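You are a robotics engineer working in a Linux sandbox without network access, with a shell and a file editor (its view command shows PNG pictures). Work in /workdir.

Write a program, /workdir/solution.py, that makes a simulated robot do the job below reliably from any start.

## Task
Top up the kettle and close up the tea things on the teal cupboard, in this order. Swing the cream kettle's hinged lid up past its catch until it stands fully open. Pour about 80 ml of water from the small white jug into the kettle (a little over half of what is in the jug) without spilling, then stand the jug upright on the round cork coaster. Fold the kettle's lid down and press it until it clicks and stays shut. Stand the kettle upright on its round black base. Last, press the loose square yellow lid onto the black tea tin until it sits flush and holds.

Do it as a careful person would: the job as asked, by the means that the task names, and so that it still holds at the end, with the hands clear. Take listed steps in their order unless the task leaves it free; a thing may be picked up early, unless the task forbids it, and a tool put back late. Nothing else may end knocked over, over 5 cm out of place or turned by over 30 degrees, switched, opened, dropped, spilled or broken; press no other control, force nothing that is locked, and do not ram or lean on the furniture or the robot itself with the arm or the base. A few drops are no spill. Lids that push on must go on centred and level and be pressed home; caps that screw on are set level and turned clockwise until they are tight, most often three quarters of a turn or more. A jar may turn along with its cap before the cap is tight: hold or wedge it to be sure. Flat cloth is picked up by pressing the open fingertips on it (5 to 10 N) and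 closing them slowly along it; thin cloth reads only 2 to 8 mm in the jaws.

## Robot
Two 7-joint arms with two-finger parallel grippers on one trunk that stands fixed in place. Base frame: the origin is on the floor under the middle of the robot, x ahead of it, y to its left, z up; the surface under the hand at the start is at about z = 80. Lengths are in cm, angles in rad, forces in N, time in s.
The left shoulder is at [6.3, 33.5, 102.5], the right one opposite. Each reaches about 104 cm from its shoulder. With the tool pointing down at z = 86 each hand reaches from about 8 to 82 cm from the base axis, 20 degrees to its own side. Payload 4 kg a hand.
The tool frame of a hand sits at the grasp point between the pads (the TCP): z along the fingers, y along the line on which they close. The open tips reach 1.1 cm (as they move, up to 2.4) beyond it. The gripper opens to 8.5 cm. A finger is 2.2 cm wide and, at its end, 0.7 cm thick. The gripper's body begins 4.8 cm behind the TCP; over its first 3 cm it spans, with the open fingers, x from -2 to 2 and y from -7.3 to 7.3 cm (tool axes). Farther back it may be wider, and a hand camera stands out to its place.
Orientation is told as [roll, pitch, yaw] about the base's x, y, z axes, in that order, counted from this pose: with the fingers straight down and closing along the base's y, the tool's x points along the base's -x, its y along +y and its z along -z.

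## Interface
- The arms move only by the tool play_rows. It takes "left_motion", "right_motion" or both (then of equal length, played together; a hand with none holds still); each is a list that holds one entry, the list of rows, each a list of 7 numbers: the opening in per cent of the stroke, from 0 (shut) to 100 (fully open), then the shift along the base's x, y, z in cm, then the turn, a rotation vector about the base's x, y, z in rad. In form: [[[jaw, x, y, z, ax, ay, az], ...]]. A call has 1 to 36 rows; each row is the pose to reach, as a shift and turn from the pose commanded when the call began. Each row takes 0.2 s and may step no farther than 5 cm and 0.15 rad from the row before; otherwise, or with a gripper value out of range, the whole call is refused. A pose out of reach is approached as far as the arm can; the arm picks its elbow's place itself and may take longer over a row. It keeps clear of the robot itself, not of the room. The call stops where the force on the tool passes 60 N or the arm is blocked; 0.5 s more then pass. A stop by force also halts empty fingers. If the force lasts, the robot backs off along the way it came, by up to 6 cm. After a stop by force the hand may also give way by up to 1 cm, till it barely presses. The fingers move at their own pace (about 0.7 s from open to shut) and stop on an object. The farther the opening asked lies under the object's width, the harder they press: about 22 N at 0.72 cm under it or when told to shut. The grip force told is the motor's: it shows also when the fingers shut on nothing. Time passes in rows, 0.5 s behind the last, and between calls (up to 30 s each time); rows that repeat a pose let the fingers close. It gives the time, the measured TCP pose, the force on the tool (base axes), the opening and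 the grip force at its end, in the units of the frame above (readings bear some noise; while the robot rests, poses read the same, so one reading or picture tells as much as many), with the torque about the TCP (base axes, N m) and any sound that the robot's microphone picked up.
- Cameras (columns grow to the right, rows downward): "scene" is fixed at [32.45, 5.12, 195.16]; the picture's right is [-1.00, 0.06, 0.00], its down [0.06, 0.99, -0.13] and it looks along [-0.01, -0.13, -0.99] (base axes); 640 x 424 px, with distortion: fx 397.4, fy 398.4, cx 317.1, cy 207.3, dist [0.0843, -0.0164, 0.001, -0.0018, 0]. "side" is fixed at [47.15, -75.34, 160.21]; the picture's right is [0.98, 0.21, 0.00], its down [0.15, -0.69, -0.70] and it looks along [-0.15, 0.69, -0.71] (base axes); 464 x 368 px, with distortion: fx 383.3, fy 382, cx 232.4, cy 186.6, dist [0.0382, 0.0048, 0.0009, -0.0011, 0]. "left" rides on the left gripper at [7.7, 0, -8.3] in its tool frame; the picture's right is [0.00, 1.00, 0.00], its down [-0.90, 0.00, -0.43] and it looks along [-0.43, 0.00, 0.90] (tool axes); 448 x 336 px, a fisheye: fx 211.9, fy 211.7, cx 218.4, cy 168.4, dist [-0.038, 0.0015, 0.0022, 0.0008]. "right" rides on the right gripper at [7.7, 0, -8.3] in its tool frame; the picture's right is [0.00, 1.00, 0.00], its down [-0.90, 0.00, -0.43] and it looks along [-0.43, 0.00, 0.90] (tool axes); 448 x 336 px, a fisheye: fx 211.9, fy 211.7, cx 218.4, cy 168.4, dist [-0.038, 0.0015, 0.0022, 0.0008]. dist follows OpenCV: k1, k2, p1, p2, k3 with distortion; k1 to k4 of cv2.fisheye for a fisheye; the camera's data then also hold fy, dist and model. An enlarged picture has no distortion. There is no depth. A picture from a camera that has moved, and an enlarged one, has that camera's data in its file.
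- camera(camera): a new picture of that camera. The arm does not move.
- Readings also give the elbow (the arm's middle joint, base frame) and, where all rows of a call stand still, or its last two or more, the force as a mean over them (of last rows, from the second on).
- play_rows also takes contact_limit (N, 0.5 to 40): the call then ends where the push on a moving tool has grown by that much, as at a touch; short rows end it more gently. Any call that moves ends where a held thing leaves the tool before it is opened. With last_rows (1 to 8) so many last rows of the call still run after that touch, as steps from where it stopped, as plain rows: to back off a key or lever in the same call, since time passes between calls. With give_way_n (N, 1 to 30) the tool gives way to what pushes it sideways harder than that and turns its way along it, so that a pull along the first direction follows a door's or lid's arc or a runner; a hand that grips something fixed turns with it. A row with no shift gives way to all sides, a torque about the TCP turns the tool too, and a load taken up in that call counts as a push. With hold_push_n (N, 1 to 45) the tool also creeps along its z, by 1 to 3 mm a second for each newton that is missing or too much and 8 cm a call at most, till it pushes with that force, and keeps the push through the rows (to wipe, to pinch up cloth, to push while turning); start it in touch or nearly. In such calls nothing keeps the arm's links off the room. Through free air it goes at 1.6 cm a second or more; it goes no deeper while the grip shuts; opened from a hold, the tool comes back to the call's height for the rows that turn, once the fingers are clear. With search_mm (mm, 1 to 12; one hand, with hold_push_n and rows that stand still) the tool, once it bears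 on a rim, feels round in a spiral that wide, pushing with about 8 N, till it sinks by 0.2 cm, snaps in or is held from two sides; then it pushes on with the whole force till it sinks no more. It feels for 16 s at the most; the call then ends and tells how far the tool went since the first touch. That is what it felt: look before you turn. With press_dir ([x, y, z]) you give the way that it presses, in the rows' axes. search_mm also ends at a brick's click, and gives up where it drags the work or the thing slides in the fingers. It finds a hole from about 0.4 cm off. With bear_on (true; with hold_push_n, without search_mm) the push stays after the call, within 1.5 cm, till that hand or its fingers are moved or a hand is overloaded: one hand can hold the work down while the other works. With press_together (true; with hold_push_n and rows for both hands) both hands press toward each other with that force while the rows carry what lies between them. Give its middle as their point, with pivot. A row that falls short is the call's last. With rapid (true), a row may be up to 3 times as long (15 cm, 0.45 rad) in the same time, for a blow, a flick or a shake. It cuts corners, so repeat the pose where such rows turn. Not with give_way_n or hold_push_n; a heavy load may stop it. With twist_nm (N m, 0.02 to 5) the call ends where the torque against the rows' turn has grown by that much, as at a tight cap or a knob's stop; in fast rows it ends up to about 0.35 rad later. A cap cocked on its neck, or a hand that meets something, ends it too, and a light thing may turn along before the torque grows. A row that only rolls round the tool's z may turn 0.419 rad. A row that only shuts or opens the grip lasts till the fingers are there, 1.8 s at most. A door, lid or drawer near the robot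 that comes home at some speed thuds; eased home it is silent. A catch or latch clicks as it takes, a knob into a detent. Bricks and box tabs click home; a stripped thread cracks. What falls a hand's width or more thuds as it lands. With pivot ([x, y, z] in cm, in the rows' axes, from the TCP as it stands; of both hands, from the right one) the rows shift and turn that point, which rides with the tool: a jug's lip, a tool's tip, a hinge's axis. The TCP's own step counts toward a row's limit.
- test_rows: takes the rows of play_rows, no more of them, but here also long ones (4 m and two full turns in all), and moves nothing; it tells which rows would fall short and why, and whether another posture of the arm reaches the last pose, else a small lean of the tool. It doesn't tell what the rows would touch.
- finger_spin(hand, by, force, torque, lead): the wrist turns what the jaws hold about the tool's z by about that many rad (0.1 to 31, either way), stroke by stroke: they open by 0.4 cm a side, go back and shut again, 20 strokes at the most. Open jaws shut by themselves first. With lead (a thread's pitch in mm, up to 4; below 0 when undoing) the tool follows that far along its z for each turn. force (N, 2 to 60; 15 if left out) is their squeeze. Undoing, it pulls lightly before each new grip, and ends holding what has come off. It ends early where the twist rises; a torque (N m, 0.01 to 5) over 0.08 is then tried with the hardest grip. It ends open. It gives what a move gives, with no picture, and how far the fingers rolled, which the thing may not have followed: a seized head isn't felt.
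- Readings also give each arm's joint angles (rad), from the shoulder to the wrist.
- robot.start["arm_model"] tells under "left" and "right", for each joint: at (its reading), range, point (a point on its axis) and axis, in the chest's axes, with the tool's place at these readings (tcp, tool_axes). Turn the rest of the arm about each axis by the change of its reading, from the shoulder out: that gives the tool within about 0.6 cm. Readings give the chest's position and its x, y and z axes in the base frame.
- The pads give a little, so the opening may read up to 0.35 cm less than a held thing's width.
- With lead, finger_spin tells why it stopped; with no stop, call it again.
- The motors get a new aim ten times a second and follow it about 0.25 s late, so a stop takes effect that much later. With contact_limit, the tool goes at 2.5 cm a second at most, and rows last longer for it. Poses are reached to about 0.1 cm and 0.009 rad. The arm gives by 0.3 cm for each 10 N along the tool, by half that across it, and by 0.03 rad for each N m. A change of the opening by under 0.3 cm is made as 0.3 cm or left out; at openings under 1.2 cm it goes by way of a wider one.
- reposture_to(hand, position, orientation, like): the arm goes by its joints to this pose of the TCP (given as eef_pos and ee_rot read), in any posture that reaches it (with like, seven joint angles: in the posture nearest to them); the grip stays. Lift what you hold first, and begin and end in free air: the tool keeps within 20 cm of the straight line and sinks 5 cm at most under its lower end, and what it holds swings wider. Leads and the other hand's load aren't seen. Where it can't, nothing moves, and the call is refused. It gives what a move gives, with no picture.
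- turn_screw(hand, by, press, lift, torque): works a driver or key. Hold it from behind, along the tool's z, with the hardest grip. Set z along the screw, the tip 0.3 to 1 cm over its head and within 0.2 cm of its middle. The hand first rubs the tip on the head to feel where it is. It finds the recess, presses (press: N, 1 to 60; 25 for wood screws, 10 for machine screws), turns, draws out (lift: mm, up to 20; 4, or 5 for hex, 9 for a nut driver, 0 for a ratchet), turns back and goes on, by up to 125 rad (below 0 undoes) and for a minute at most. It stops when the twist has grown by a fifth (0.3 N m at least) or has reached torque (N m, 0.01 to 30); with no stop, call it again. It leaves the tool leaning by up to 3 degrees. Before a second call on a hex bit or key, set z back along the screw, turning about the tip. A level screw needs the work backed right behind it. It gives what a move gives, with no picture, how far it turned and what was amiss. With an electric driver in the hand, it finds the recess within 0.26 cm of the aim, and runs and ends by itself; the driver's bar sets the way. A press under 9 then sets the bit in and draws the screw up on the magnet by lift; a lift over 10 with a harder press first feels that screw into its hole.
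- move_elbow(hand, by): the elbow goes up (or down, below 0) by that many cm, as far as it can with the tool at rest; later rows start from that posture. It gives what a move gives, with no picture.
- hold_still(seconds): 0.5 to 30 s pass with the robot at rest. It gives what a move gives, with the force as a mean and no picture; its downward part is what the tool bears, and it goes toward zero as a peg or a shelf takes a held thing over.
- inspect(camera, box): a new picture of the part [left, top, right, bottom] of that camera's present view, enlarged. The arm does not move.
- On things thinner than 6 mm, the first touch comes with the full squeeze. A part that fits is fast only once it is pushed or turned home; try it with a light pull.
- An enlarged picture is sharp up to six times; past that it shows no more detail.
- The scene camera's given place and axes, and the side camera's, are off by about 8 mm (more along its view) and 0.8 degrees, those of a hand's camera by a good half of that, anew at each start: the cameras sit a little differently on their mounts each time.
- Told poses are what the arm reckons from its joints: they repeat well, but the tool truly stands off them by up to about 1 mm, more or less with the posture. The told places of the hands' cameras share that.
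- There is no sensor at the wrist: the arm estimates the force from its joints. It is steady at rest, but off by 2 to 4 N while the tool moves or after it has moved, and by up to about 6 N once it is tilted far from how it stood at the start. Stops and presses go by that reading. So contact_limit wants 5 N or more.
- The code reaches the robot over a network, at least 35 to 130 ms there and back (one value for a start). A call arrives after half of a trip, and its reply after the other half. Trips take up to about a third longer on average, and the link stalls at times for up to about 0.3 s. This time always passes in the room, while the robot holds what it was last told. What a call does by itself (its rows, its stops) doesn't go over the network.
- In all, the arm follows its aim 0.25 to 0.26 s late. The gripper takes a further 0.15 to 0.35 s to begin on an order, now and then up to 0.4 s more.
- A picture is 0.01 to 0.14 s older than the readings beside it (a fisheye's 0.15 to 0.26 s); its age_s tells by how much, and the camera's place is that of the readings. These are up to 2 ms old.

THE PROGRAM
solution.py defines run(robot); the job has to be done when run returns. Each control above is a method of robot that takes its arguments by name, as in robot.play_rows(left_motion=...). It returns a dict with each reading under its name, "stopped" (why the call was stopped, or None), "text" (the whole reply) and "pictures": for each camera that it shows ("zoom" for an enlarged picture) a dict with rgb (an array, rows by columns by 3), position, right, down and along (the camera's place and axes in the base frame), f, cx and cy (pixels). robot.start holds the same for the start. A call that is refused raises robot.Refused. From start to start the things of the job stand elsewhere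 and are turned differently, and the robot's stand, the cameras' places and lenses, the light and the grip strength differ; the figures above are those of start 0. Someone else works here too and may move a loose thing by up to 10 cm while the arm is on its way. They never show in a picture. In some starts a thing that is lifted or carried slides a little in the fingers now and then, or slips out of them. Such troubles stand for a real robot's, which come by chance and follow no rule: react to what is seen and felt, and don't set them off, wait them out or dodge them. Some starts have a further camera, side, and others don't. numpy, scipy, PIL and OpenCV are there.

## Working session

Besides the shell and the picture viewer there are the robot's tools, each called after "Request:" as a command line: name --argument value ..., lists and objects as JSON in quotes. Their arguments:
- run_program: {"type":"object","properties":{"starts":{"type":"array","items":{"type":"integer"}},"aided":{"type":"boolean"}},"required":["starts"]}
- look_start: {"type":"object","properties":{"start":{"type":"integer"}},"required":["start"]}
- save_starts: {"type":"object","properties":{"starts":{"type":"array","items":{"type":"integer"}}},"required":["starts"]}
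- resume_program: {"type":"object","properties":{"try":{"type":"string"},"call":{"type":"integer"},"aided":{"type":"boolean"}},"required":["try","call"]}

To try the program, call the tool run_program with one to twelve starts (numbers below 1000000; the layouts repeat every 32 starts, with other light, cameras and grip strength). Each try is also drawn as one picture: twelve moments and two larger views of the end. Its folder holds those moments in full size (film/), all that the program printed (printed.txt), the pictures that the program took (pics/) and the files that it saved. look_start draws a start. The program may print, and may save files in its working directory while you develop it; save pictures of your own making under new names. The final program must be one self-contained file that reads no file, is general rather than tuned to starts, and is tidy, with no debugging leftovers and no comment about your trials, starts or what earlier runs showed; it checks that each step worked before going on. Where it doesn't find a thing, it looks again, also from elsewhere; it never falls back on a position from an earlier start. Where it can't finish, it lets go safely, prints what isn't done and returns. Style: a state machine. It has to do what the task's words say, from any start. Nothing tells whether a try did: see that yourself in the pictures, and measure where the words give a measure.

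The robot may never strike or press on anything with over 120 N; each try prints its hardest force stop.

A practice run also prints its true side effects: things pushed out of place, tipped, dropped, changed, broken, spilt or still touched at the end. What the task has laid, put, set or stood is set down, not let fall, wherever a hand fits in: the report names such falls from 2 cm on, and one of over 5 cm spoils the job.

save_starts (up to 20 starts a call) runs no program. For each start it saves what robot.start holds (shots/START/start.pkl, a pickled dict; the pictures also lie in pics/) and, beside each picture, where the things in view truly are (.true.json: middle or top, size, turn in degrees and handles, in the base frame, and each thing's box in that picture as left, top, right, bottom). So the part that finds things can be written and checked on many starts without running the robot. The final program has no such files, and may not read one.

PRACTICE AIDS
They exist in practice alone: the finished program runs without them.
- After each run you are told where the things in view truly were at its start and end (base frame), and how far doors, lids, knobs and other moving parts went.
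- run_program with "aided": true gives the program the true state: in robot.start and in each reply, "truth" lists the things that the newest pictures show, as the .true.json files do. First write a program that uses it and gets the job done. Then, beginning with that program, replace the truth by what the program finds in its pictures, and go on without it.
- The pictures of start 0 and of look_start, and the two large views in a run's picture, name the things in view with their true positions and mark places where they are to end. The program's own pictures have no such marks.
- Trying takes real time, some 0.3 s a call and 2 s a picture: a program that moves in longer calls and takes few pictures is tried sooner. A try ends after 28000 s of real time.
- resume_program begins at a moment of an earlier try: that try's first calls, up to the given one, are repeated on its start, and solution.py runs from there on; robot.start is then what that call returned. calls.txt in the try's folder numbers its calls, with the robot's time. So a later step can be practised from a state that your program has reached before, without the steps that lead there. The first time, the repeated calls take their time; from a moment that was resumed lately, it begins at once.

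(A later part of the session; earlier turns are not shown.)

```bash
cd /workdir; cat src/d_controls.py src/g_choices.py; cat dev/spy.py
```

```text
# ----------------------------------------------------------------------------- moving

# The length and the angle of one row.
BRISK, STEADY, GENTLE, CREEP = (4.5, 0.12), (2.6, 0.09), (1.2, 0.06), (0.4, 0.03)
HOME_POSTURE = [-0.52, -0.32, 0.0, 1.89, -0.29, 1.1, 0.6]


class Slipped(Trouble):
    """A held thing left the fingers."""


class Controls:
    """The robot's controls, in terms of tool poses."""

    def __init__(self, robot, planner):
        self.robot, self.planner = robot, planner
        self.readings = dict(robot.start)
        self.openings = {hand: 8.5 for hand in SIDES}
        self.heard = Counter()

    def call(self, control, **arguments):
        try:
            reply = getattr(self.robot, control)(**arguments)
        except self.robot.Refused as refusal:
            raise Trouble(f"{control} was refused: {refusal}")
        self.readings.update(reply)
        self.heard.update(re.findall(r"click|snap", " ".join(re.findall(r"heard:.*", reply["text"]))))
        for hand in SIDES:
            self.planner.joints[hand] = np.array(self.readings[f"{hand}_joint angles"])
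        return reply

    def pose(self, hand):
        rotation = Rotation.from_euler("xyz", self.readings[f"{hand}_ee_rot"]).as_matrix()
        return rigid(rotation @ FINGERS_DOWN, self.readings[f"{hand}_eef_pos"])

    def gap(self, hand):
        return self.readings[f"{hand}_finger_gap"]

    def force(self, hand):
        return np.array(self.readings[f"{hand}_wrist_force"])

    def play(self, hand, steps, **limits):
        """Play one row for each pose, and tell why the call was stopped, if it was."""
        start, steps = self.pose(hand), np.asarray(steps)
        rows = np.c_[np.full(len(steps), self.openings[hand] / 0.085), steps[:, :3, 3] - start[:3, 3],
                     rotation_between(start, steps)]
        reply = self.call("play_rows", **{f"{hand}_motion": [rows.clip(max=100).tolist()]}, **limits)
        if "left the tool" in reply["text"]:
            raise Slipped("the thing slipped out of the fingers")
        return reply["stopped"]

    def move(self, hand, poses, pace, rest=0, slack=1.5, **limits):
        """Go through the poses and rest for some rows. With limits, tell whether they ended the move."""
        steps = steps_along([self.pose(hand)] + list(poses), pace[0] / 2, pace[1] / 2)
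        while len(steps):
            start = self.pose(hand)
            fits = apart(start, steps[:2 * (33 - rest)])[1] < 2.0
            count = len(fits) if fits.all() else fits.argmin()
            rows = steps_along([start] + list(steps[:count]), *pace, eased=True)
            steps = steps[count:]
            stopped = self.play(hand, np.concatenate([rows] + [rows[-1:]] * rest)[:36], **limits)
            if stopped and limits:
                return True
            distance, angle = apart(self.pose(hand), rows[-1])
            if stopped or distance > slack or angle > slack / 15:
                raise Trouble(f"the {hand} hand did not get where it should ({stopped or 'it fell short'})")
        return False

    def travel(self, hand, options, pace=BRISK):
        """Take the empty hand to the best of the options."""
        gap = max(self.gap(hand), self.openings[hand])
        options = list(options)
        route = self.planner.insist(lambda: self.planner.routes(hand, options, gap, tries=16), f"move the {hand} hand on")
        self.move(hand, route.way, pace, rest=2)

    def park(self, hand):
        """Take the hand out of the way, to where its camera has an overview, and the arm to its home posture."""
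        options = list(overview_options(hand, 42))
        home, here = options[0].poses[0], self.pose(hand)
        if apart(here, home)[0] > 1:
            aside = [Option([rigid(turn(z=angle)[:3, :3] @ here[:3, :3], home[:3, 3])], 8) for angle in circle(6)]
            self.travel(hand, options + aside)
        if np.abs(self.planner.joints[hand] - HOME_POSTURE).max() > 0.15:
            angles = Rotation.from_matrix(home[:3, :3] @ FINGERS_DOWN).as_euler("xyz")
            self.call("reposture_to", hand=hand, position=home[:3, 3].tolist(), orientation=angles.tolist(), like=HOME_POSTURE)
        self.openings[hand] = 8.5
        self.wait(hand, 3)

    def wait(self, hand, rows, **limits):
        return self.play(hand, [self.pose(hand)] * rows, **limits)

    def grip(self, hand, opening):
        """Drive the fingers to an opening and give the one they reach."""
        self.openings[hand] = opening
        self.wait(hand, 5)
        return self.gap(hand)


# ----------------------------------------------------------------------------- looking ahead

KNOB_OPENING, HANDLE_OPENING, JUG_WIDTH = 4.6, 5.0, 7.1
JUG_LIFT, LID_LIFT = 2.0, 3.0


def cheapest_first(routes):
    return sorted(routes, key=lambda route: route.cost)


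def varied(routes, count):
    """The first of the routes that differ in their hand or hold."""
    firsts = {}
    for route in routes:
        firsts.setdefault((route.hand, id(route.detail[1])), route)
    return list(firsts.values())[:count]


class Choices:
    """Chooses hands, holds and places so that the steps that follow can be done too."""

    def __init__(self, world, planner):
        self.world, self.planner = world, planner

    @contextmanager
    def supposing(self, kettle_open=None, **poses):
        before = dict(self.world.poses), self.world.kettle_open
        self.world.poses.update(poses)
        if kettle_open is not None:
            self.world.kettle_open = kettle_open
        try:
            yield
        finally:
            self.world.poses, self.world.kettle_open = before

    def either_hand(self, options, gap, **how):
        options = list(options)
        return cheapest_first(route for hand in SIDES for route in self.planner.routes(hand, options, gap, **how))

    def swings(self, opening, **how):
        with self.supposing(kettle_open=not opening):
            options = swing_options(self.world.poses["kettle"], opening)
            return self.either_hand(options, KNOB_OPENING, touch=["kettle"], **how)

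    def pours(self, hand, hold, **how):
        options = pour_options(self.world.poses["kettle"], hold)
        return self.planner.routes(hand, options, JUG_WIDTH, Load("jug", inverse(hold)), **how)

    def takes(self, name, **how):
        pose = self.world.poses[name]
        if name == "kettle":
            return self.either_hand(kettle_take_options(pose), HANDLE_OPENING, touch=[name], **how)
        holds, lift = (JUG_TOP_HOLDS, JUG_LIFT) if name == "jug" else (LID_HOLDS, LID_LIFT)
        return self.either_hand(take_options([(pose, 0)], holds, lift), 8.5, touch=[name], **how)

    def puts(self, name, hand, hold, stands, onto=(), hang=KETTLE_HANG, **how):
        if name == "kettle":
            options, gap = kettle_put_options(hold, hang, stands), HANDLE_OPENING
        else:
            options, gap = put_options(hold, stands, JUG_LIFT if name == "jug" else LID_LIFT), 8.5
        return self.planner.routes(hand, options, gap, Load(name, inverse(hold)), touch=onto, **how)

    def transfers(self, name, stands, onto=(), **how):
        """Pairs of routes that take a thing and put it on one of the stands, the cheapest first."""
        pairs = [(take, put) for take in varied(self.takes(name, keep=40, **how), 5 * self.planner.effort)
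                 for put in self.puts(name, take.hand, take.detail[1], stands, onto, joints=take.joints, **how)]
        return sorted(pairs, key=lambda pair: pair[0].cost + pair[1].cost)

    def seats(self, name):
        """The ways in which a thing may stand on its seat. The kettle's handle and switch keep off the mains cord."""
        under, height = SEATS[name]
        pose = self.world.poses[under]
        stands = [standing(*pose[:2, 3], yaw_of(pose) + angle, TABLE + height) for angle in circle(4 if name == "lid" else 24)]
        if name != "kettle":
            return [(stand, 0.0) for stand in stands]
        cords = [np.arctan2(*apply(inverse(stand), self.world.poses["plug"][:3, 3])[1::-1]) for stand in stands]
        return list(zip(stands, np.interp(np.degrees(cords), (-180, -110, -60, 30, 70, 110, 180), (2, 2, 6, 6, 0, 0, 2))))

    def own_room(self, name, poses):
        """The free distance round a thing at each of the poses on the table."""
        spheres = np.array(SPHERES[name])
        return self.world.room(apply(poses, spheres[:, :3]), spheres[:, 3], {name: np.True_}, np.True_).min(axis=1)

    def free_stands(self, name, spacing, count):
        """Places on the bare top where a thing could stand, costed by their distance from where it is."""
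        here = self.world.poses[name]
        front = self.world.wall - CUPBOARD_DEPTH + (10 if name == "kettle" else 6)
        spots = [here[:2, 3]] + list(product(np.arange(front, self.world.wall - 6, spacing), np.arange(-30, 31, spacing)))
        stands = np.array([standing(x, y, yaw) for (x, y), yaw in product(spots, circle(count))])
        room = self.own_room(name, stands)
        return [(stand, apart(here, stand)[0] / 8 + max(0, 3 - free)) for stand, free in zip(stands, room) if free > 1.5]

    def pouring_take(self, **how):
        """A way to take the jug from the side, where it stands, from which it can be poured."""
        options = take_options([(self.world.poses["jug"], 0)], JUG_SIDE_HOLDS, JUG_LIFT)
        found = []
        with self.supposing(kettle_open=True):
            for take in self.either_hand(options, 8.5, touch=["jug"], **how):
                hold = take.detail[1]
                pours = self.pours(take.hand, hold, joints=take.joints, **how)
                if len(pours) > 1:
                    direct = self.puts("jug", take.hand, hold, self.seats("jug"), ["coaster"], joints=pours[0].joints)
                    found.append(take._replace(cost=take.cost + pours[0].cost + (direct[0].cost if direct else 4)))
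        return min(found, key=lambda take: take.cost, default=None)

    def pouring_holds(self, **how):
        """The hands and holds with which the kettle could be filled with ease, the best first."""
        found = []
        with self.supposing(kettle_open=True):
            for hold, cost in JUG_SIDE_HOLDS:
                options = [option for option in pour_options(self.world.poses["kettle"], hold, heights=(4.0, 5.5))
                           if self.planner.hand_room(np.array(option.poses[:9]), JUG_WIDTH, Load("jug", inverse(hold))).min() > how["tight"]]
                for hand in SIDES:
                    routes = self.planner.routes(hand, options, JUG_WIDTH, ignore=["jug"], keep=8, tries=6, **how)
                    if routes and routes[0].cost < 5:
                        found.append((routes[0].cost + cost, hand, hold))
        return sorted(found, key=lambda entry: entry[0])

    def jug_move(self, **how):
        """Routes that move the jug to where it can be taken for pouring."""
        stands = self.free_stands("jug", 7.0, 12)
        tried, found = [], []
        for _, hand, hold in self.pouring_holds(**how):
            with self.supposing(kettle_open=True):
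                options = take_options(stands, [(hold, 0)], JUG_LIFT)
                takes = self.planner.routes(hand, options, 8.5, ignore=["jug"], keep=60, tries=5, **how)
            for stand in [take.detail[0] for take in takes if id(take.detail[0]) not in tried][:3]:
                tried.append(id(stand))
                with self.supposing(jug=stand):
                    take = self.pouring_take(**how)
                pairs = take and self.transfers("jug", [(stand, 0)], tight=0.4)
                if pairs:
                    found.append((take.cost + pairs[0][0].cost + pairs[0][1].cost, pairs[0]))
            if len(found) >= 3:
                break
        return min(found, key=lambda entry: entry[0], default=(0, None))[1]

    def slides(self, stands):
        """For each of the stands in turn that can be reached, a route that slides the kettle there by its handle."""
        here = self.world.poses["kettle"]
        grips = self.either_hand(take_options([(here, 0)], KETTLE_HOLDS, 0.1), HANDLE_OPENING, touch=["kettle"], tight=0.3)
        needed = min(1.2, self.own_room("kettle", here[None])[0] - 0.2)
        for stand in stands if grips else []:
            paths = [(sliding(here, stand, long_way, lead), 2 * long_way + 0.3 * abs(lead))
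                     for long_way, lead in product((0, 1), (0, -1, 1))]
            paths = [(path, cost) for path, cost in paths if self.own_room("kettle", path).min() > needed]
            found = []
            for grip in varied(grips, 6):
                hold = grip.detail[1]
                options = [Option(list(shift(z=0.1) @ path @ hold), cost) for path, cost in paths]
                for slide in self.planner.routes(grip.hand, options, HANDLE_OPENING, Load("kettle", inverse(hold)),
                                                 joints=grip.joints, tight=min(0.3, needed), tries=1):
                    found.append(grip._replace(poses=grip.poses[:2] + slide.poses, detail=stand, cost=grip.cost + slide.cost))
            if found:
                yield cheapest_first(found)[0]

    def kettle_slide(self, serves):
        """A route that slides the kettle to where it serves. Near places with the handle to the right come first."""
        ranked = sorted(self.free_stands("kettle", 6.0, 8), key=lambda entry: (
            entry[1] + 1.5 * entry[0][1, 0] + max(0, entry[0][0, 3] - 50) / 4 + self.planner.random.uniform(0, self.planner.effort)))
        for route in islice(self.slides(stand for stand, _ in ranked), 8):
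            with self.supposing(kettle=route.detail):
                if serves():
                    return route




# development spy: saves pictures and states, and compares with the truth where there is any
import pickle, time, sys, copy
np.set_printoptions(precision=2,suppress=True,linewidth=200)
def pp(P): return '(%.1f %.1f %.1f y%.0f t%.0f)'%(P[0,3],P[1,3],P[2,3],np.degrees(yaw_of(P)),np.degrees(tilt_of(P)))
NAMES=dict(kettle=('kettle',(3.1,0,9.8)),jug=('milk jug',(1.8,0,5)),coaster=('coaster',(0,0,.3)),base=('kettle base',(0,0,1.13)),tin=('tea tin',(0,0,5.63)),lid=('lid',(0,0,.9)),timer=('kitchen timer',(0,0,1.7)),spoon=('teaspoon',(0,0,.7)),plug=('kettle plug',(0,0,0)))
def true_pose(T,name):
    n,c=NAMES[name]
    if name=='base' and 'electric kettle base' in T: return standing(*T['electric kettle base']['top'][:2])
    if n not in T: return None
    t=T[n]; P=shift(*t['centre'])@turn(z=np.radians(t['yaw']) if name not in('coaster','base','plug') else 0)
    if name=='kettle': P=P@turn(y=-np.radians(t['tilt']))
    return P@shift(*-np.array(c))
#END_TRUTH
LOG=open('log.txt','w')
def log(*a): print(*a,file=LOG,flush=True)
PlainEyes,PlainJob,plain_run=Eyes,Job,run
class Eyes(PlainEyes):
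    def __init__(s,world,planner,controls):
        super().__init__(world,planner,controls); s.c=controls; s.truth={t['name']:t for t in controls.robot.start.get('truth') or []}; s.n=0; s.calls=0; s.fresh=set()
        call=controls.call
        def spy(control,**a):
            s.calls+=1; r=call(control,**a)
            if r.get('truth'): s.fresh={t['name'] for t in r['truth']}; s.truth.update({t['name']:t for t in r['truth']})
            for l in r['text'].split('\n'):
                if not l.startswith(('left_','right_','chest','time_s','truth')) and 'joints allow' not in l and 'so far' not in l and control not in('camera','inspect') and l.strip(): log('     ~',s.calls,l[:170])
            if control in('camera','inspect'):
                s.pic=(a['camera'],list(r['pictures'].values())[0]); f=sys._getframe(1); names=[]; name=''
                while f: names.append(f.f_code.co_name); name=name or (f.f_locals.get('name') if f.f_code.co_name=='close_up' else ''); f=f.f_back
                s.tag=next((t for k,t in(('calibrate','finger'),('hold_on','held_'+name),('water','water'),('correction','correction_'+name),('confirm','confirm_'+name),('study','study_'+name),('survey','survey')) if k in names),'other'); s.keep(s.tag,guess=s.world.poses.get(name))
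            return r
        controls.call=spy
    def keep(s,tag,**more):
        cam,p=s.pic
        pickle.dump(dict(cam=cam,pic=p,tag=tag,tools={h:s.c.pose(h) for h in SIDES},gap={h:s.c.gap(h) for h in SIDES},joints=dict(s.planner.joints),truth=dict(s.truth),poses=dict(s.world.poses),open=s.world.kettle_open,state=s.job.state,mount=s.mounts.get(cam),**more),open('pic%03d_%s.pkl'%(s.n,tag),'wb')); s.n+=1
    def versus(s,name,P,more=''):
        T=true_pose(s.truth,name); out=''
        if T is not None:
            c=NAMES[name][1]; d=apply(P,c)-apply(T,c); a=np.degrees(yaw_of(inverse(T)@P)); a=(a+45)%90-45 if name in('lid','tin') else 0 if name in('base','coaster') else a; tt=s.truth.get(NAMES[name][0],{}).get('tilt',0)
            out='err %s y%.0f true tilt %d'%(d,a,tt)+(' !!' if np.linalg.norm(d[:2])>.5 or abs(a)>4 or abs(np.degrees(tilt_of(P))-tt)>3 else '')
        log('   %03d'%(s.n-1),s.pic[0][0],s.tag,pp(P),more,out)
    def accept(s,name,found): s.versus(name,found.pose,'s%.2f/%d'%found[1:]); super().accept(name,found)
    def hold_on(s,name,hand):
        g=s.world.poses[name]; h=super().hold_on(name,hand); d,a=apart(g,s.world.poses[name]); s.versus(name,s.world.poses[name],'moved %.1f/%.0f gap %.2f'%(d,np.degrees(a),s.c.gap(hand))); return h
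STATES=[n for n in vars(PlainJob) if list(vars(PlainJob)).index(n)>=list(vars(PlainJob)).index('survey') and callable(vars(PlainJob)[n])]
class Job(PlainJob):
    def __init__(s,robot):
        super().__init__(robot); s.eyes.job=s; globals()['JOB']=s; s.state=None
        for n in STATES:
            def w(f=getattr(s,n),n=n):
                s.state=n; log('%s call %d t%.0f'%(n,s.eyes.calls,s.controls.readings['time_s']))
                pickle.dump(dict(state=n,job={k:v for k,v in vars(s).items() if k not in STATES+['world','planner','controls','choices','eyes']},world=vars(s.world),mounts=s.eyes.mounts,lenses=s.eyes.lenses,openings=s.controls.openings,heard=s.controls.heard,readings={k:v for k,v in s.controls.readings.items() if k!='pictures'},truth=s.eyes.truth),open('state%03d.pkl'%s.eyes.calls,'wb'))
                try: return f()
                except Trouble as t: log('  TROUBLE',t); raise
            setattr(s,n,w)
def restore(robot,path):
    S=pickle.load(open(path,'rb')); robot.start={**S['readings'],**robot.start}; job=Job(robot)
    vars(job).update(S['job']); vars(job.world).update(S['world']); job.eyes.mounts,job.eyes.lenses,job.eyes.truth=S['mounts'],S['lenses'],S['truth']; job.controls.openings,job.controls.heard=S['openings'],S['heard']
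    for h in SIDES: job.planner.joints[h]=np.array(robot.start[h+'_joint angles'])
    return job,S['state']
```

```bash
cd /workdir; cat src/e_vision.py; cat dev/x2.py; cat dev/r_pour.py; ls dev; ls runs | tail -30
```

```text
# ----------------------------------------------------------------------------- how the things look

# Weights on the logarithms of red, green and blue that make a material stand out from what is round it.
DARK, LIGHT, GREY, CORK, YELLOW = (0.8, -1.6, 0), (0.6, 0, 0.4), (2, -2, 0), (0.7, 0, -0.7), (0.4, 0.4, -0.8)
Part = namedtuple("Part", "rings points normals tone")


def solid(rings, tone=None):
    """A surface through rings of points, capped at both ends. One without a tone only hides things."""
    rings = np.asarray(rings, float)
    caps = [(ring + ring.mean(axis=0))[None] / 2 for ring in rings[[0, -1]]]
    points = np.repeat(np.concatenate([caps[0], rings, caps[1]]), 2, axis=0)[1:-1]
    normals = np.cross(np.roll(points, -1, axis=1) - np.roll(points, 1, axis=1), np.gradient(points, axis=0))
    return Part(rings, points[1:-1], unit(normals)[1:-1], tone)


def round_rings(profile, beak=((0, 1), (0, 0)), beak_width=1.0, chord=-99.0):
    """Rings of the given heights and radii, drawn out to a beak or cut off by a chord on the side of -x."""
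    angles = circle(48)
    bulge = np.maximum(0, 1 - np.hypot(angles - np.pi, 0.1) / beak_width) ** 2 / (1 - 0.1 / beak_width) ** 2
    return np.array([np.c_[np.maximum(chord, radii * np.cos(angles)), radii * np.sin(angles), np.full(48, height)]
                     for height, radius in profile for radii in [radius + np.interp(height, *beak) * bulge]])


def square_rings(profile, straight):
    """Rings of the given heights and half widths, with straight sides of a half length and round corners."""
    ways = np.c_[np.cos(circle(64)), np.sin(circle(64))]
    rings = []
    for height, half in profile:
        square = half * ways / abs(ways).max(axis=1, keepdims=True)
        core = square.clip(-straight, straight)
        rings.append(np.c_[core + (half - straight) * unit(square - core), np.full(64, height)])
    return np.array(rings)


def tube_rings(path, half_width, half_thickness):
    """Oval rings along a smooth curve through points (x, z)."""
    path = CubicSpline(np.arange(len(path)), path)(np.linspace(0, len(path) - 1, 3 * len(path) - 2))
    centres = np.insert(path, 1, 0, axis=1)
    across = np.cross(unit(np.gradient(centres, axis=0)), (0, 1, 0))
    angles = circle(12)[:, None]
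    return centres[:, None] + half_width * np.cos(angles) * (0, 1, 0) + half_thickness * np.sin(angles) * across[:, None]


JUG_PROFILE = ((0, 2.68), (1.25, 3.13), (2.25, 3.44), (3.0, 3.68), (3.75, 3.77), (4.5, 3.7), (5.4, 3.52), (6.25, 3.32),
               (7.25, 3.11), (8.25, 2.98), (9.0, 3.01), (9.95, 3.13), (10.13, 3.04))
KETTLE_LID = round_rings([(19.2, 5.1), (19.8, 5.83), (20.07, 5.83), (20.42, 4.6), (20.7, 2.0)], chord=-4.3)
KETTLE_PARTS = [
    solid(round_rings([(height, np.interp(height, (1.6, 7.6, 19.7), (7.92, 7.38, 5.98))) for height in np.linspace(1.6, 19.7, 16)],
                      ((15.5, 19.7), (0, 2.18)), 0.67), LIGHT),
    solid(round_rings([(19.3, 5.58), (19.32, 5.58)], ((0, 1), (2.1, 2.1)), 0.66), DARK),
    solid(tube_rings([(6.8, 17.8), (8.7, 18.0), (10.55, 17.6), (11.7, 16.2), (12.1, 13), (12.3, 9.5), (12.1, 6.3),
                      (11.0, 4.9), (9.7, 4.45), (8.0, 4.2)], 1.13, 1.28), DARK)]
SHAPES = {
    "kettle": KETTLE_PARTS + [solid(KETTLE_LID[1:], DARK)],
    "open kettle": KETTLE_PARTS + [solid(apply(turn(y=LID_SWING, about=HINGE), KETTLE_LID), DARK)],
    "jug": [solid(round_rings(JUG_PROFILE, ((7.5, 10), (0, 0.85)), 0.74), LIGHT),
            solid(tube_rings([(3.23, 8.19), (5.0, 8.89), (6.57, 7.97), (7.07, 6.3), (6.21, 4.59), (4.99, 3.39), (3.72, 2.73)],
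                             0.68, 0.48), LIGHT)],
    "coaster": [solid(round_rings([(0.13, 5.0), (0.6, 5.0)]), CORK)],
    "base": [solid(round_rings([(0.3, 9.05), (2.3, 8.93)]), DARK)],
    "laden base": [solid(round_rings([(0.5, 8.95), (2.3, 8.93)]), GREY)],
    "lid": [solid(square_rings([(0.05, 3.96), (0.75, 3.96), (0.77, 3.83), (1.53, 3.83), (1.76, 3.64)], 2.34), YELLOW)],
    "tin": [solid(square_rings([(11.23, 3.57), (11.25, 3.57)], 2.14), DARK), solid(square_rings([(0, 3.7), (9.5, 3.7)], 2.2))],
    "plug": [solid(square_rings([(0.8, 2.2), (2.8, 2.2)], 1.5), DARK)],
}
# The pale strips on the open fingers' sides, in the tool frame.
PADS = [solid([[(x, side * 4.73 + y, z) for y, z in np.r_[
    np.linspace((0.255, -2.5), (0.255, 0.2), 20), np.linspace((-0.255, 0.2), (-0.255, -2.5), 20),
    np.linspace((-0.2, -2.57), (0.2, -2.57), 8)]] for x in (1.099, 1.1)], LIGHT) for side in (-1, 1)]


def hand_outline(gap):
    """Convex pieces that cover the fingers and the palm in the tool frame, each as its corners."""
    tip, knuckle = 2.4 - 1.3 * (gap / 8.5) ** 2, 6.0 + 1.3 * gap / 8.5
    sections = [(tip, 1.15, gap / 2, gap / 2 + 0.8), (tip - 3.7, 1.15, gap / 2, gap / 2 + 1.4),
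                (tip - 4.6, 1.5, gap / 2 - 0.3, knuckle), (-8.5, 2.0, 1.0, knuckle)]
    corners = [[(x, y, z) for x in (-half, half) for y in (inner, outer)] for z, half, inner, outer in sections]
    pieces = [np.array(near + far) * (1, side, 1) for near, far in zip(corners, corners[1:]) for side in (-1, 1)]
    return pieces + [np.array([(x, y, z) for x, z in ((2, -4.8), (-2, -4.8), (3.8, -9), (-2, -9)) for y in (-3.5, 3.5)])]


def robot_pieces(planner, hand, tool, gap):
    """Convex pieces that cover the fingers of a hand and the whole other arm."""
    ball = unit(np.array([way for way in product((-1, 0, 1), repeat=3) if any(way)], float))
    return ([apply(tool, corners) for corners in hand_outline(gap)]
            + [centre + 1.15 * radius * ball for centre, radius in zip(*planner.body(OTHER[hand]))])


def pieces_of(shape, pose):
    """A shape as convex pieces, each with its tone."""
    return [(apply(pose, part.rings[index:index + 2].reshape(-1, 3)), part.tone)
            for part in shape for index in range(len(part.rings) - 1)]


# ----------------------------------------------------------------------------- pictures

CAMERA_MOUNT = rigid(np.array([[0, 1, 0], [-0.9024, 0, -0.4309], [-0.4309, 0, 0.9024]]).T, (7.7, 0, -8.4))
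PAD_BOXES = ((90, 180, 170, 290), (265, 180, 345, 290))
FISHEYE_RADIUS = 215


class View:
    """A picture, the pose of its camera, and convex pieces of the robot that hide things in it."""

    def __init__(self, picture, pose, blockers=()):
        self.pose, self.eye, self.blockers = pose, pose[:3, 3], [(piece, None) for piece in blockers]
        self.focal, self.centre = picture["f"], np.array([picture["cx"], picture["cy"]])
        self.fisheye = picture.get("dist")
        self.size = np.array(picture["rgb"].shape[1::-1])
        self.logs = cv2.GaussianBlur(np.log(picture["rgb"] + np.float32(12)), (0, 0), 0.8)

    def project(self, points):
        local = (points - self.eye) @ self.pose[:3, :3]
        if self.fisheye is None:
            return local[..., :2] / np.maximum(local[..., 2:], 1e-2) * self.focal + self.centre
        angle = np.arctan2(np.linalg.norm(local[..., :2], axis=-1), local[..., 2])[..., None]
        bent = angle * np.polyval(np.r_[self.fisheye[::-1], 1], angle ** 2)
        return unit(local[..., :2]) * bent * self.focal + self.centre

    def colours(self, pixels):
        """The logarithms of the colours at a table of pixels."""
        return cv2.remap(self.logs, pixels.astype(np.float32), None, cv2.INTER_LINEAR, borderMode=cv2.BORDER_REPLICATE)

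    def cover(self, pixels, pieces):
        """The distance and the tone of the nearest piece at each pixel."""
        pieces = list(pieces) + self.blockers
        starts = np.cumsum([0] + [len(corners) for corners, _ in pieces])
        corners = np.vstack([corners for corners, _ in pieces])
        middles = np.add.reduceat(corners, starts[:-1]) / np.diff(starts)[:, None] - self.eye
        depths, drawn = np.linalg.norm(middles, axis=1), self.project(corners).clip(-9999, 9999).round().astype(np.int32)
        labels = np.full(self.size[::-1], len(pieces), np.int32)
        for index in np.argsort(-depths):
            if middles[index] @ self.pose[:3, 2] > 1:
                cv2.fillConvexPoly(labels, cv2.convexHull(drawn[starts[index]:starts[index + 1]]), int(index))
        columns, rows = np.moveaxis(pixels.clip(0, self.size - 1).round().astype(int), -1, 0)
        table = np.array([(depth + 1.5, *tone) if tone else (depth, 0, 0, 0) for depth, (_, tone) in zip(depths, pieces)]
                         + [(np.inf, 0, 0, 0)])
        return table[labels[rows, columns], 0], table[labels[rows, columns], 1:]

    def frames(self, pixels):
        inside = ((pixels > 3) & (pixels < self.size - 4)).all(axis=-1)
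        return inside if self.fisheye is None else inside & (np.linalg.norm(pixels - self.centre, axis=-1) < FISHEYE_RADIUS)

    def outline(self, shape, pose, others=()):
        """The points on a shape's outline that can be seen, their outward normals and their tones."""
        eye, found = apply(inverse(pose), self.eye), []
        for part in shape:
            facing = (part.normals * (eye - part.points)).sum(axis=-1, keepdims=True)
            table = np.concatenate([part.points, part.normals, facing], axis=-1)
            for first, second in ((table[:-1], table[1:]), (table[1::2], np.roll(table[1::2], 1, axis=1))) if part.tone else ():
                crossing = first[..., 6] * second[..., 6] < 0
                first, second = first[crossing], second[crossing]
                between = first + (second - first) * first[:, 6:] / (first[:, 6:] - second[:, 6:])
                found.append(np.c_[between[:, :3], unit(between[:, 3:6]), np.tile(part.tone, (len(between), 1))])
        points, normals, tones = np.hsplit(np.vstack(found), 3)
        distances = np.linalg.norm(points - eye, axis=1)
        margins = (0.08 + 2 * distances / self.focal)[:, None] * normals
        pixels = self.project(apply(pose, [points + margins, points - margins]))
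        depths, (outer, inner) = self.cover(pixels, pieces_of(shape, pose) + list(others))
        seen = np.flatnonzero(self.frames(pixels[0]) & (depths[0] > distances) & (outer != tones).any(axis=1)
                              & ((inner == tones).all(axis=1) | np.isinf(depths[1])))
        cells = np.c_[unit(points - eye) * np.linalg.norm(points.mean(axis=0) - eye) / (0.06 * np.ptp(points, axis=0).max() ** 0.6), tones][seen].round()
        seen = seen[np.unique(cells, axis=0, return_index=True)[1]]
        return points[seen], normals[seen], tones[seen]

    def contrast(self, outline, poses, width):
        """For each pose, how many points of an outline have their tone inside and another outside."""
        points, normals, tones = outline
        if not len(points):
            return np.zeros(len(poses))
        inner, outer = (self.colours(self.project(apply(poses, points + side * width * normals))) for side in (-1, 1))
        return (((inner - outer) * tones).sum(axis=-1) / 0.4).clip(-0.5, 1).sum(axis=1)

    def edges(self, outline, pose, reach):
        """The edge within reach of each point of an outline: its pixel, its normal in cm per pixel, its strength."""
        points, normals, tones = outline
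        pixels = self.project(apply(pose, points))
        out = (self.project(apply(pose, points + 0.01 * normals)) - pixels) / 0.01
        along = unit(self.project(apply(pose, points + 0.01 * unit(np.cross(normals, points - apply(inverse(pose), self.eye))))) - pixels)
        out -= along * (out * along).sum(axis=1, keepdims=True)
        scale = np.linalg.norm(out, axis=1, keepdims=True)
        pitch = np.maximum(reach * scale / 10, 0.4)
        step = unit(out) * pitch
        line = pixels[:, None] + np.arange(-14, 15)[:, None] * step[:, None]
        profile = (sum(self.colours(line + side * along[:, None]) for side in (-1.5, 0, 1.5)) * tones[:, None]).sum(axis=-1)
        fall = -gaussian_filter1d(profile, 1.5, order=1)[:, 3:-3] * np.hypot(1.25, 1.2 / pitch)
        peaks = (fall[:, 1:-1] >= fall[:, :-2]) & (fall[:, 1:-1] > fall[:, 2:])
        best = (peaks * np.minimum(fall[:, 1:-1], 0.5) * np.hanning(35)[7:-7]).argmax(axis=1)
        before, peak, after = np.take_along_axis(fall, best[:, None] + np.arange(3), axis=1).T
        found = (peak >= before) & (peak > after)
        where = best - 10 + 0.5 * (before - after) / np.where(found, before + after - 2 * peak, np.inf)
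        return pixels + where[:, None] * step, unit(out) / scale, peak * found


Fit = namedtuple("Fit", "pose support count")


def moved(pose, frame, change):
    """A pose after shifts and turns (six numbers, or rows of them) in another frame."""
    change = np.asarray(change, float)
    motion = np.tile(np.eye(4), change.shape[:-1] + (1, 1))
    motion[..., :3, :3], motion[..., :3, 3] = Rotation.from_rotvec(change[..., 3:]).as_matrix(), change[..., :3]
    return frame @ motion @ inverse(frame) @ pose


def best_pose(views, shape, guess, poses, width, others=()):
    """Of poses near a guess, the one whose outline stands out best, and how well it does."""
    outlines = [view.outline(shape, guess, others) for view in views]
    scores = sum(view.contrast(outline, poses, width) for view, outline in zip(views, outlines))
    return poses[scores.argmax()], scores.max() / (sum(len(outline[0]) for outline in outlines) + 20)


def fit(views, shape, guess, frame, leeway, others=(), start=None, reaches=(0.6, 0.35, 0.2, 0.12), weight=0.4):
    """Move a shape, by about its leeway along and round the axes of a frame, until its outline lies on edges."""
    pose = guess if start is None else start
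    motion = inverse(frame) @ pose @ inverse(guess) @ frame
    leeway = np.array(leeway) + 1e-9
    change = (np.r_[motion[:3, 3], rotation_between(np.eye(4), motion)] / leeway).clip(-9, 9)
    for reach in reaches:
        outlines = [(view, view.outline(shape, pose, others)) for view in views]
        found = [(view, outline[0], *view.edges(outline, pose, reach)) for view, outline in outlines if len(outline[0])]
        if not found:
            return Fit(pose, 0.0, 0)
        trust = np.concatenate([(strength / 0.2 - 0.3).clip(0, 1) for *_, strength in found])
        spread = np.concatenate([np.hypot(reach / 2.5, 0.5 * np.linalg.norm(normals, axis=1)) for *_, normals, _ in found])
        for _ in range(5):
            poses = moved(guess, frame, (change + np.r_[np.zeros((1, 6)), 0.01 * np.eye(6)]) * leeway)
            errors = np.hstack([((view.project(apply(poses, points)) - pixels) * normals).sum(axis=-1)
                                for view, points, pixels, normals, _ in found]) / spread
            slopes, weights = (errors[1:] - errors[0]) / 0.01, weight * trust / (1 + errors[0] ** 2) ** 2
            change = change - np.linalg.solve(slopes * weights @ slopes.T + np.eye(6), slopes * weights @ errors[0] + change)
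        pose = moved(guess, frame, change * leeway)
    return Fit(pose, (trust * (abs(errors[0]) < 2)).mean(), len(trust))


def grid(*spans):
    """All combinations of six changes, each given as its extent to either side and its step."""
    return np.array(list(product(*(np.arange(-round(extent / step), round(extent / step) + 0.5) * step for extent, step in spans))))


STILL = (0, 1)


def leeway_of(shape, pose, length, angle):
    """The frame in which a standing thing may be off, and by how much. One raised on another may lean too."""
    frame = shift(*apply(pose, (0, 0, shape[0].rings[..., 2].max())))
    raised, turns = pose[2, 3] > TABLE + 1, np.ptp(np.linalg.norm(shape[0].rings[-1], axis=1)) > 0.01
    return frame, np.array([length, length, raised * length / 4, raised * angle / 3, raised * angle / 3, turns * angle])


def locate(views, shape, guess, others):
    """Fit a thing that stands near a guess."""
    frame, leeway = leeway_of(shape, guess, 2.0, 0.3)
    start = guess
    for width, changes in ((0.4, grid((2.4, 0.4), (2.4, 0.4), STILL, STILL, STILL, (leeway[5], 0.1))),
                           (0.3, grid((0.6, 0.3), (0.6, 0.3), STILL, *[(1.6 * leeway[3], 0.04)] * 2, STILL)),
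                           (0.2, grid((0.6, 0.2), (0.6, 0.2), STILL, STILL, STILL, (0.6 * leeway[5], 0.04)))):
        start, _ = best_pose(views, shape, start, moved(start, leeway_of(shape, start, 0, 0)[0], changes), width, others)
    return fit(views, shape, guess, frame, leeway, others, start, (0.5, 0.35, 0.2, 0.12))


def relocate(views, shape, guess, others):
    """Fit a thing that has most likely stayed where it was."""
    stayed = fit(views, shape, guess, *leeway_of(shape, guess, 0.25, 0.04), others, reaches=(0.4, 0.3, 0.2, 0.12))
    strayed = locate(views, shape, guess, others)
    return strayed if strayed.support > stayed.support + 0.15 else stayed


def scan(views, shape, guesses, extent, turning=STILL, others=()):
    """Each guess, shifted along its x and y and turned to where the shape stands out best. The best come first."""
    changes = grid((extent, 0.8), (extent, 0.8), STILL, STILL, STILL, turning)
    found = [best_pose(views, shape, guess, moved(guess, guess, changes), 0.6, others) for guess in guesses]
    return [pose for pose, _ in sorted(found, key=lambda entry: -entry[1])]


def merit(found):
    return found.support * found.count ** 0.3


def search(views, shape, spots, others):
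    """Fit a thing that stands somewhere round one of the spots, turned any way."""
    guesses = [scan(views, shape, [place @ turn(z=angle) for angle in circle(10)], 1.6, (0.3, 0.1), others)[0]
               for place in scan(views, shape, spots, 4.8, STILL, others)[:5]]
    return max((locate(views, shape, guess, others) for guess in guesses), key=merit)


def teal_share(views, spots, others):
    """For a table of spots on the top, the share of the views that show teal there. Steep views count most."""
    seen = teal = 1e-9
    for view in views:
        pixels = view.project(spots)
        weights = view.frames(pixels) * np.isinf(view.cover(pixels, others)[0]) * unit(view.eye - spots)[..., 2] ** 3
        seen, teal = seen + weights, teal + weights * (view.colours(pixels) @ (-1, 1, 0) > 0.2)
    return np.where(seen > 0.01, teal / seen, np.nan)


def cylinders_over(spots, taken):
    """Cylinders that cover the spots taken by unknown things, which count as about as high as they are wide."""
    depths, cylinders = 0.5 * cv2.distanceTransform(taken.astype(np.uint8), cv2.DIST_L2, 3), []
    while depths.max() > 0.6 and len(cylinders) < 16:
        depth, spot = depths.max(), spots[np.unravel_index(depths.argmax(), depths.shape)]
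        cylinders.append((*spot[:2], depth + 1.3, 0, min(2 * depth, 6)))
        depths[np.linalg.norm(spots - spot, axis=-1) < depth + 0.8] = 0
    return cylinders


def locate_held(views, shape, guess, tool, swivel, rock):
    """Fit a thing that may have slid along the pads, swivelled between them and rocked, by about those angles."""
    leeway = np.array([0.5, 0.2, 0.5, rock, swivel, rock])
    poses = moved(guess, tool, np.random.default_rng(0).normal(size=(5000, 6)) * leeway)
    scores = sum(view.contrast(view.outline(shape, guess), poses, 0.3) for view in views)
    return max((fit(views, shape, guess, tool, leeway, (), start, (0.4, 0.3, 0.2, 0.12))
                for start in [guess, *poses[np.argsort(-scores)[:8]]]), key=merit)


def fit_mount(views, tool, mount):
    """The camera's pose on the tool, from pictures of the open fingers."""
    camera = tool @ mount
    start, _ = best_pose(views, PADS, tool, moved(tool, camera, grid(*[(1.3, 0.1)] * 3, *[STILL] * 3)), 0.1)
    seen = fit(views, PADS, tool, camera, [0.5] * 3 + [0.008] * 3, (), start, (0.25, 0.15, 0.08, 0.04, 0.03, 0.03), 1.0)
    return inverse(seen.pose) @ camera if seen.support > 0.4 else mount


exec(open('/workdir/dev/vt.py').read())
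def unwrap(L,P=None):
    v=view_of(L); P=L['guess'] if P is None else P
    e=apply(inverse(P),v.eye); far=np.arctan2(-e[1],-e[0]); hs=np.arange(7,0,-.025)[:,None]; az=far+np.linspace(-2,2,260)[None]
    r=inner_radius(hs); pts=np.stack([r*np.cos(az),r*np.sin(az),hs+0*az],-1)
    im=cv2.remap(np.ascontiguousarray(L['pic']['rgb'][...,::-1]),v.project(apply(P,pts)).astype(np.float32),None,cv2.INTER_CUBIC)
    im=cv2.normalize(np.log(im+12.),None,0,255,cv2.NORM_MINMAX).astype(np.uint8)
    for z in range(1,7): y=int((7-z)/.025); cv2.line(im,(0,y),(12,y),(0,0,255)); cv2.line(im,(125,y),(135,y),(0,0,255)); cv2.putText(im,str(z),(14,y+4),0,.35,(0,0,255))
    cv2.putText(im,L['f'].split('pic')[1][:-4]+' s%.2f t%.1f'%(np.arctan2(np.hypot(*e[:2]),e[2]-4),np.degrees(tilt_of(P))),(3,12),0,.45,(0,0,255),1); return im
if __name__=='__main__': sheet([unwrap(ld(f)) for f in files('cal_*',sys.argv[1])],7)
def run(robot):
    job,state=restore(robot,'/workdir/runs/026_start66/state086.pkl'); c=job.controls; h=job.hand; job.state='cal'
    route=job.planner.insist(lambda: job.choices.pours(h,job.hold,tight=.3,tries=16),'x'); c.move(h,route.way,STEADY,rest=3); mouth,height=route.detail
    def look(tag):
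        job.check_hold(); job.eyes.keep('cal_'+tag,guess=job.world.poses['jug'],hold=job.hold)
    def swing(m,a,b,pace,rest): c.move(h,[pouring_jug(m,t,height)@job.hold for t in np.linspace(np.radians(a),np.radians(b),12)],pace,rest)
    look('0')
    for T,rest in PLAN:
        if T<0: mouth=shift(-14,6,-8)@mouth; c.move(h,[pouring_jug(mouth,0,height)@job.hold],GENTLE,3); continue
        swing(mouth,0,T-12,GENTLE,0); swing(mouth,T-12,T,(.5,.015),10)
        for _ in range(rest): c.wait(h,25)
        swing(mouth,T,0,GENTLE,12); look('%d_%d'%(T,rest))
__pycache__
aided.py
aided_old.py
cal.py
cord.py
dbg1.py
dbg2.py
dbg3.py
dbg4.py
fake.py
fit.py
ikfit.py
lib.py
meas.py
plan_test.py
plan_test2.py
plan_test3.py
prof.py
r_plan.py
r_pour.py
run_aided.py
show.py
spy.py
stats1.py
t_meas.py
t_mount.py
t_one.py
t_over.py
t_shape.py
t_stock.py
vt.py
x1.py
x2.py
x3.py
x4.py
020_start35
020_start41
021_start64
021_start65
021_start66
021_start68
021_start69
021_start70
021_start71
021_start74
021_start75
021_start76
022_start69
023_start66
023_start67
023_start70
023_start72
023_start74
023_start76
023_start80
023_start82
023_start85
023_start88
024_start74
025_start74
026_start66
026_start76
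027_start66
028_start66
029_start66
```

```bash
cd /workdir; cat dev/vt.py; ls runs/026_start66 | head -100 | tr '\n' ' '; echo; ls runs/027_start66 runs/028_start66 runs/029_start66| tr '\n' ' '; echo; for d in runs/02[1-6]*; do echo $d $(ls $d | grep -c jug); done; ls v | tail
```

```text
# offline vision test helpers
import sys,os,glob,pickle,time
import numpy as np, cv2
np.set_printoptions(precision=2,suppress=True,linewidth=200)
exec(''.join(open(f).read() for f in sorted(glob.glob('/workdir/src/[a-h]_*.py'))))
_a=open('/workdir/dev/spy.py').read(); exec(_a[_a.index('def pp('):_a.index('#END_TRUTH')])
_s=pickle.load(open(glob.glob('/workdir/shots/*/start.pkl')[0],'rb'))
ARMS={h:Arm(_s['arm_model'][h],np.array(_s['chest position'])) for h in SIDES}
def ld(f): L=pickle.load(open(f,'rb')); L['f']=f; return L
def draw(L,view,items,size=448):
    im=np.ascontiguousarray(L['pic']['rgb'][...,::-1]); k=size/max(im.shape[:2]); im=cv2.resize(im,None,fx=k,fy=k,interpolation=cv2.INTER_CUBIC if k>1 else cv2.INTER_AREA)
    for pts,col in items:
        for u in (view.project(pts)+.5)*k-.5:
            if abs(u).max()<5000: cv2.circle(im,tuple(int(v) for v in np.round(u*8)),6,col,-1,cv2.LINE_AA,3)
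    im=cv2.copyMakeBorder(im,0,size-im.shape[0],0,size-im.shape[1],0); cv2.putText(im,L['f'][-40:].replace('start','s').replace('pic','')[:-4].split('runs/')[-1],(3,12),0,.4,(0,0,255),1); return im
def sheet(ims,n,out='/workdir/v/a.png'):
    ims=list(ims)
    while len(ims)%n: ims.append(np.zeros_like(ims[0]))
    cv2.imwrite(out,np.vstack([np.hstack(ims[k:k+n]) for k in range(0,len(ims),n)]))
MOUNTS=pickle.load(open('/workdir/v/mounts.pkl','rb')) if os.path.exists('/workdir/v/mounts.pkl') else {}
def mount_of(L):
    if L.get('mount') is not None: return L['mount']
    d=os.path.dirname(L['f']); k=(os.path.basename(d),L['cam'])
    if k not in MOUNTS:
        l=[x for x in map(ld,sorted(glob.glob(d+'/pic*finger.pkl'))) if x['cam']==L['cam']]; tool=l[0]['tools'][L['cam']]
        MOUNTS[k]=fit_mount([View(x['pic'],tool@CAMERA_MOUNT) for x in l],tool,CAMERA_MOUNT)
    return MOUNTS[k]
def view_of(L):
    h=L['cam']; pl=Planner(World(),ARMS); pl.joints=L['joints']; tool=L['tools'][h]
    return View(L['pic'],tool@mount_of(L),robot_pieces(pl,h,tool,L['gap'][h]))
def others_of(L,name):
    out=[]
    for n in('kettle','jug','coaster','base','lid','tin'):
        P=true_pose(L['truth'],n)
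        if n!=name and P is not None: out+=pieces_of(SHAPES['open kettle' if n=='kettle' and L['open'] else n],P)
    return out
def files(pat,runs='02[013]_*'):
    fs=sorted(glob.glob(f'/workdir/runs/{runs}/pic*_{pat}.pkl'))
    return [f for f in fs if not('023_start74' in f and int(f.split('pic')[-1][:3])>24)]
calls.txt film film.png log.txt pic000_finger.pkl pic001_finger.pkl pic002_finger.pkl pic003_finger.pkl pic004_survey.pkl pic005_survey.pkl pic006_survey.pkl pic007_survey.pkl pic008_study_jug.pkl pic009_study_kettle.pkl pic010_correction_kettle.pkl pic011_study_jug.pkl pic012_study_kettle.pkl pic013_correction_jug.pkl pic014_held_jug.pkl pic015_held_jug.pkl pic016_study_jug.pkl pic017_study_kettle.pkl pic018_correction_kettle.pkl pic019_study_kettle.pkl pic020_study_coaster.pkl pic021_correction_jug.pkl pic022_held_jug.pkl pic023_correction_kettle.pkl pic024_held_jug.pkl pic025_held_jug.pkl pic026_held_jug.pkl pic027_study_jug.pkl pic028_confirm_coaster.pkl pic029_correction_kettle.pkl pic030_study_kettle.pkl pic031_study_base.pkl pic032_correction_kettle.pkl pic033_held_kettle.pkl pic034_held_kettle.pkl pic035_study_kettle.pkl pic036_confirm_base.pkl pic037_study_tin.pkl pic038_study_lid.pkl pic039_correction_lid.pkl pic040_held_lid.pkl pic041_correction_tin.pkl pic042_held_lid.pkl pic043_confirm_lid.pkl pic044_study_lid.pkl pics printed.txt solution.py state000.pkl state022.pkl state037.pkl state056.pkl state063.pkl state078.pkl state086.pkl state094.pkl state101.pkl state106.pkl state117.pkl state135.pkl state141.pkl state165.pkl 
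runs/027_start66: calls.txt film film.png log.txt pic000_held_jug.pkl pic001_cal_0.pkl pic002_held_jug.pkl pic003_cal_55_0.pkl pic004_held_jug.pkl pic005_cal_60_0.pkl pic006_held_jug.pkl pic007_cal_65_0.pkl pic008_held_jug.pkl pic009_cal_65_2.pkl pic010_held_jug.pkl pic011_cal_68_0.pkl pic012_held_jug.pkl pic013_cal_71_0.pkl pic014_held_jug.pkl pic015_cal_74_0.pkl pic016_held_jug.pkl pic017_cal_77_0.pkl pic018_held_jug.pkl pic019_cal_80_0.pkl pic020_held_jug.pkl pic021_cal_85_0.pkl pic022_held_jug.pkl pic023_cal_90_0.pkl pic024_held_jug.pkl pic025_cal_100_0.pkl pic026_held_jug.pkl pic027_cal_115_1.pkl pics printed.txt solution.py  runs/028_start66: calls.txt film film.png log.txt pic000_held_jug.pkl pic001_cal_0.pkl pic002_held_jug.pkl pic003_cal_72_0.pkl pic004_held_jug.pkl pic005_cal_120_1.pkl pics printed.txt solution.py  runs/029_start66: calls.txt film film.png log.txt pic000_held_jug.pkl pic001_cal_0.pkl pic002_held_jug.pkl pic003_cal_63_0.pkl pic004_held_jug.pkl pic005_cal_120_1.pkl pics printed.txt solution.py 
runs/021_start64 11
runs/021_start65 15
runs/021_start66 11
runs/021_start68 11
runs/021_start69 0
runs/021_start70 3
runs/021_start71 11
runs/021_start74 11
runs/021_start75 11
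runs/021_start76 0
runs/022_start69 0
runs/023_start66 13
runs/023_start67 9
runs/023_start70 13
runs/023_start72 12
runs/023_start74 22
runs/023_start76 7
runs/023_start80 12
runs/023_start82 16
runs/023_start85 12
runs/023_start88 12
runs/024_start74 0
runs/025_start74 0
runs/026_start66 12
runs/026_start76 11
a.png
b.png
m1.png
mounts.pkl
o1.txt
o2.txt
p0.txt
p1.txt
```

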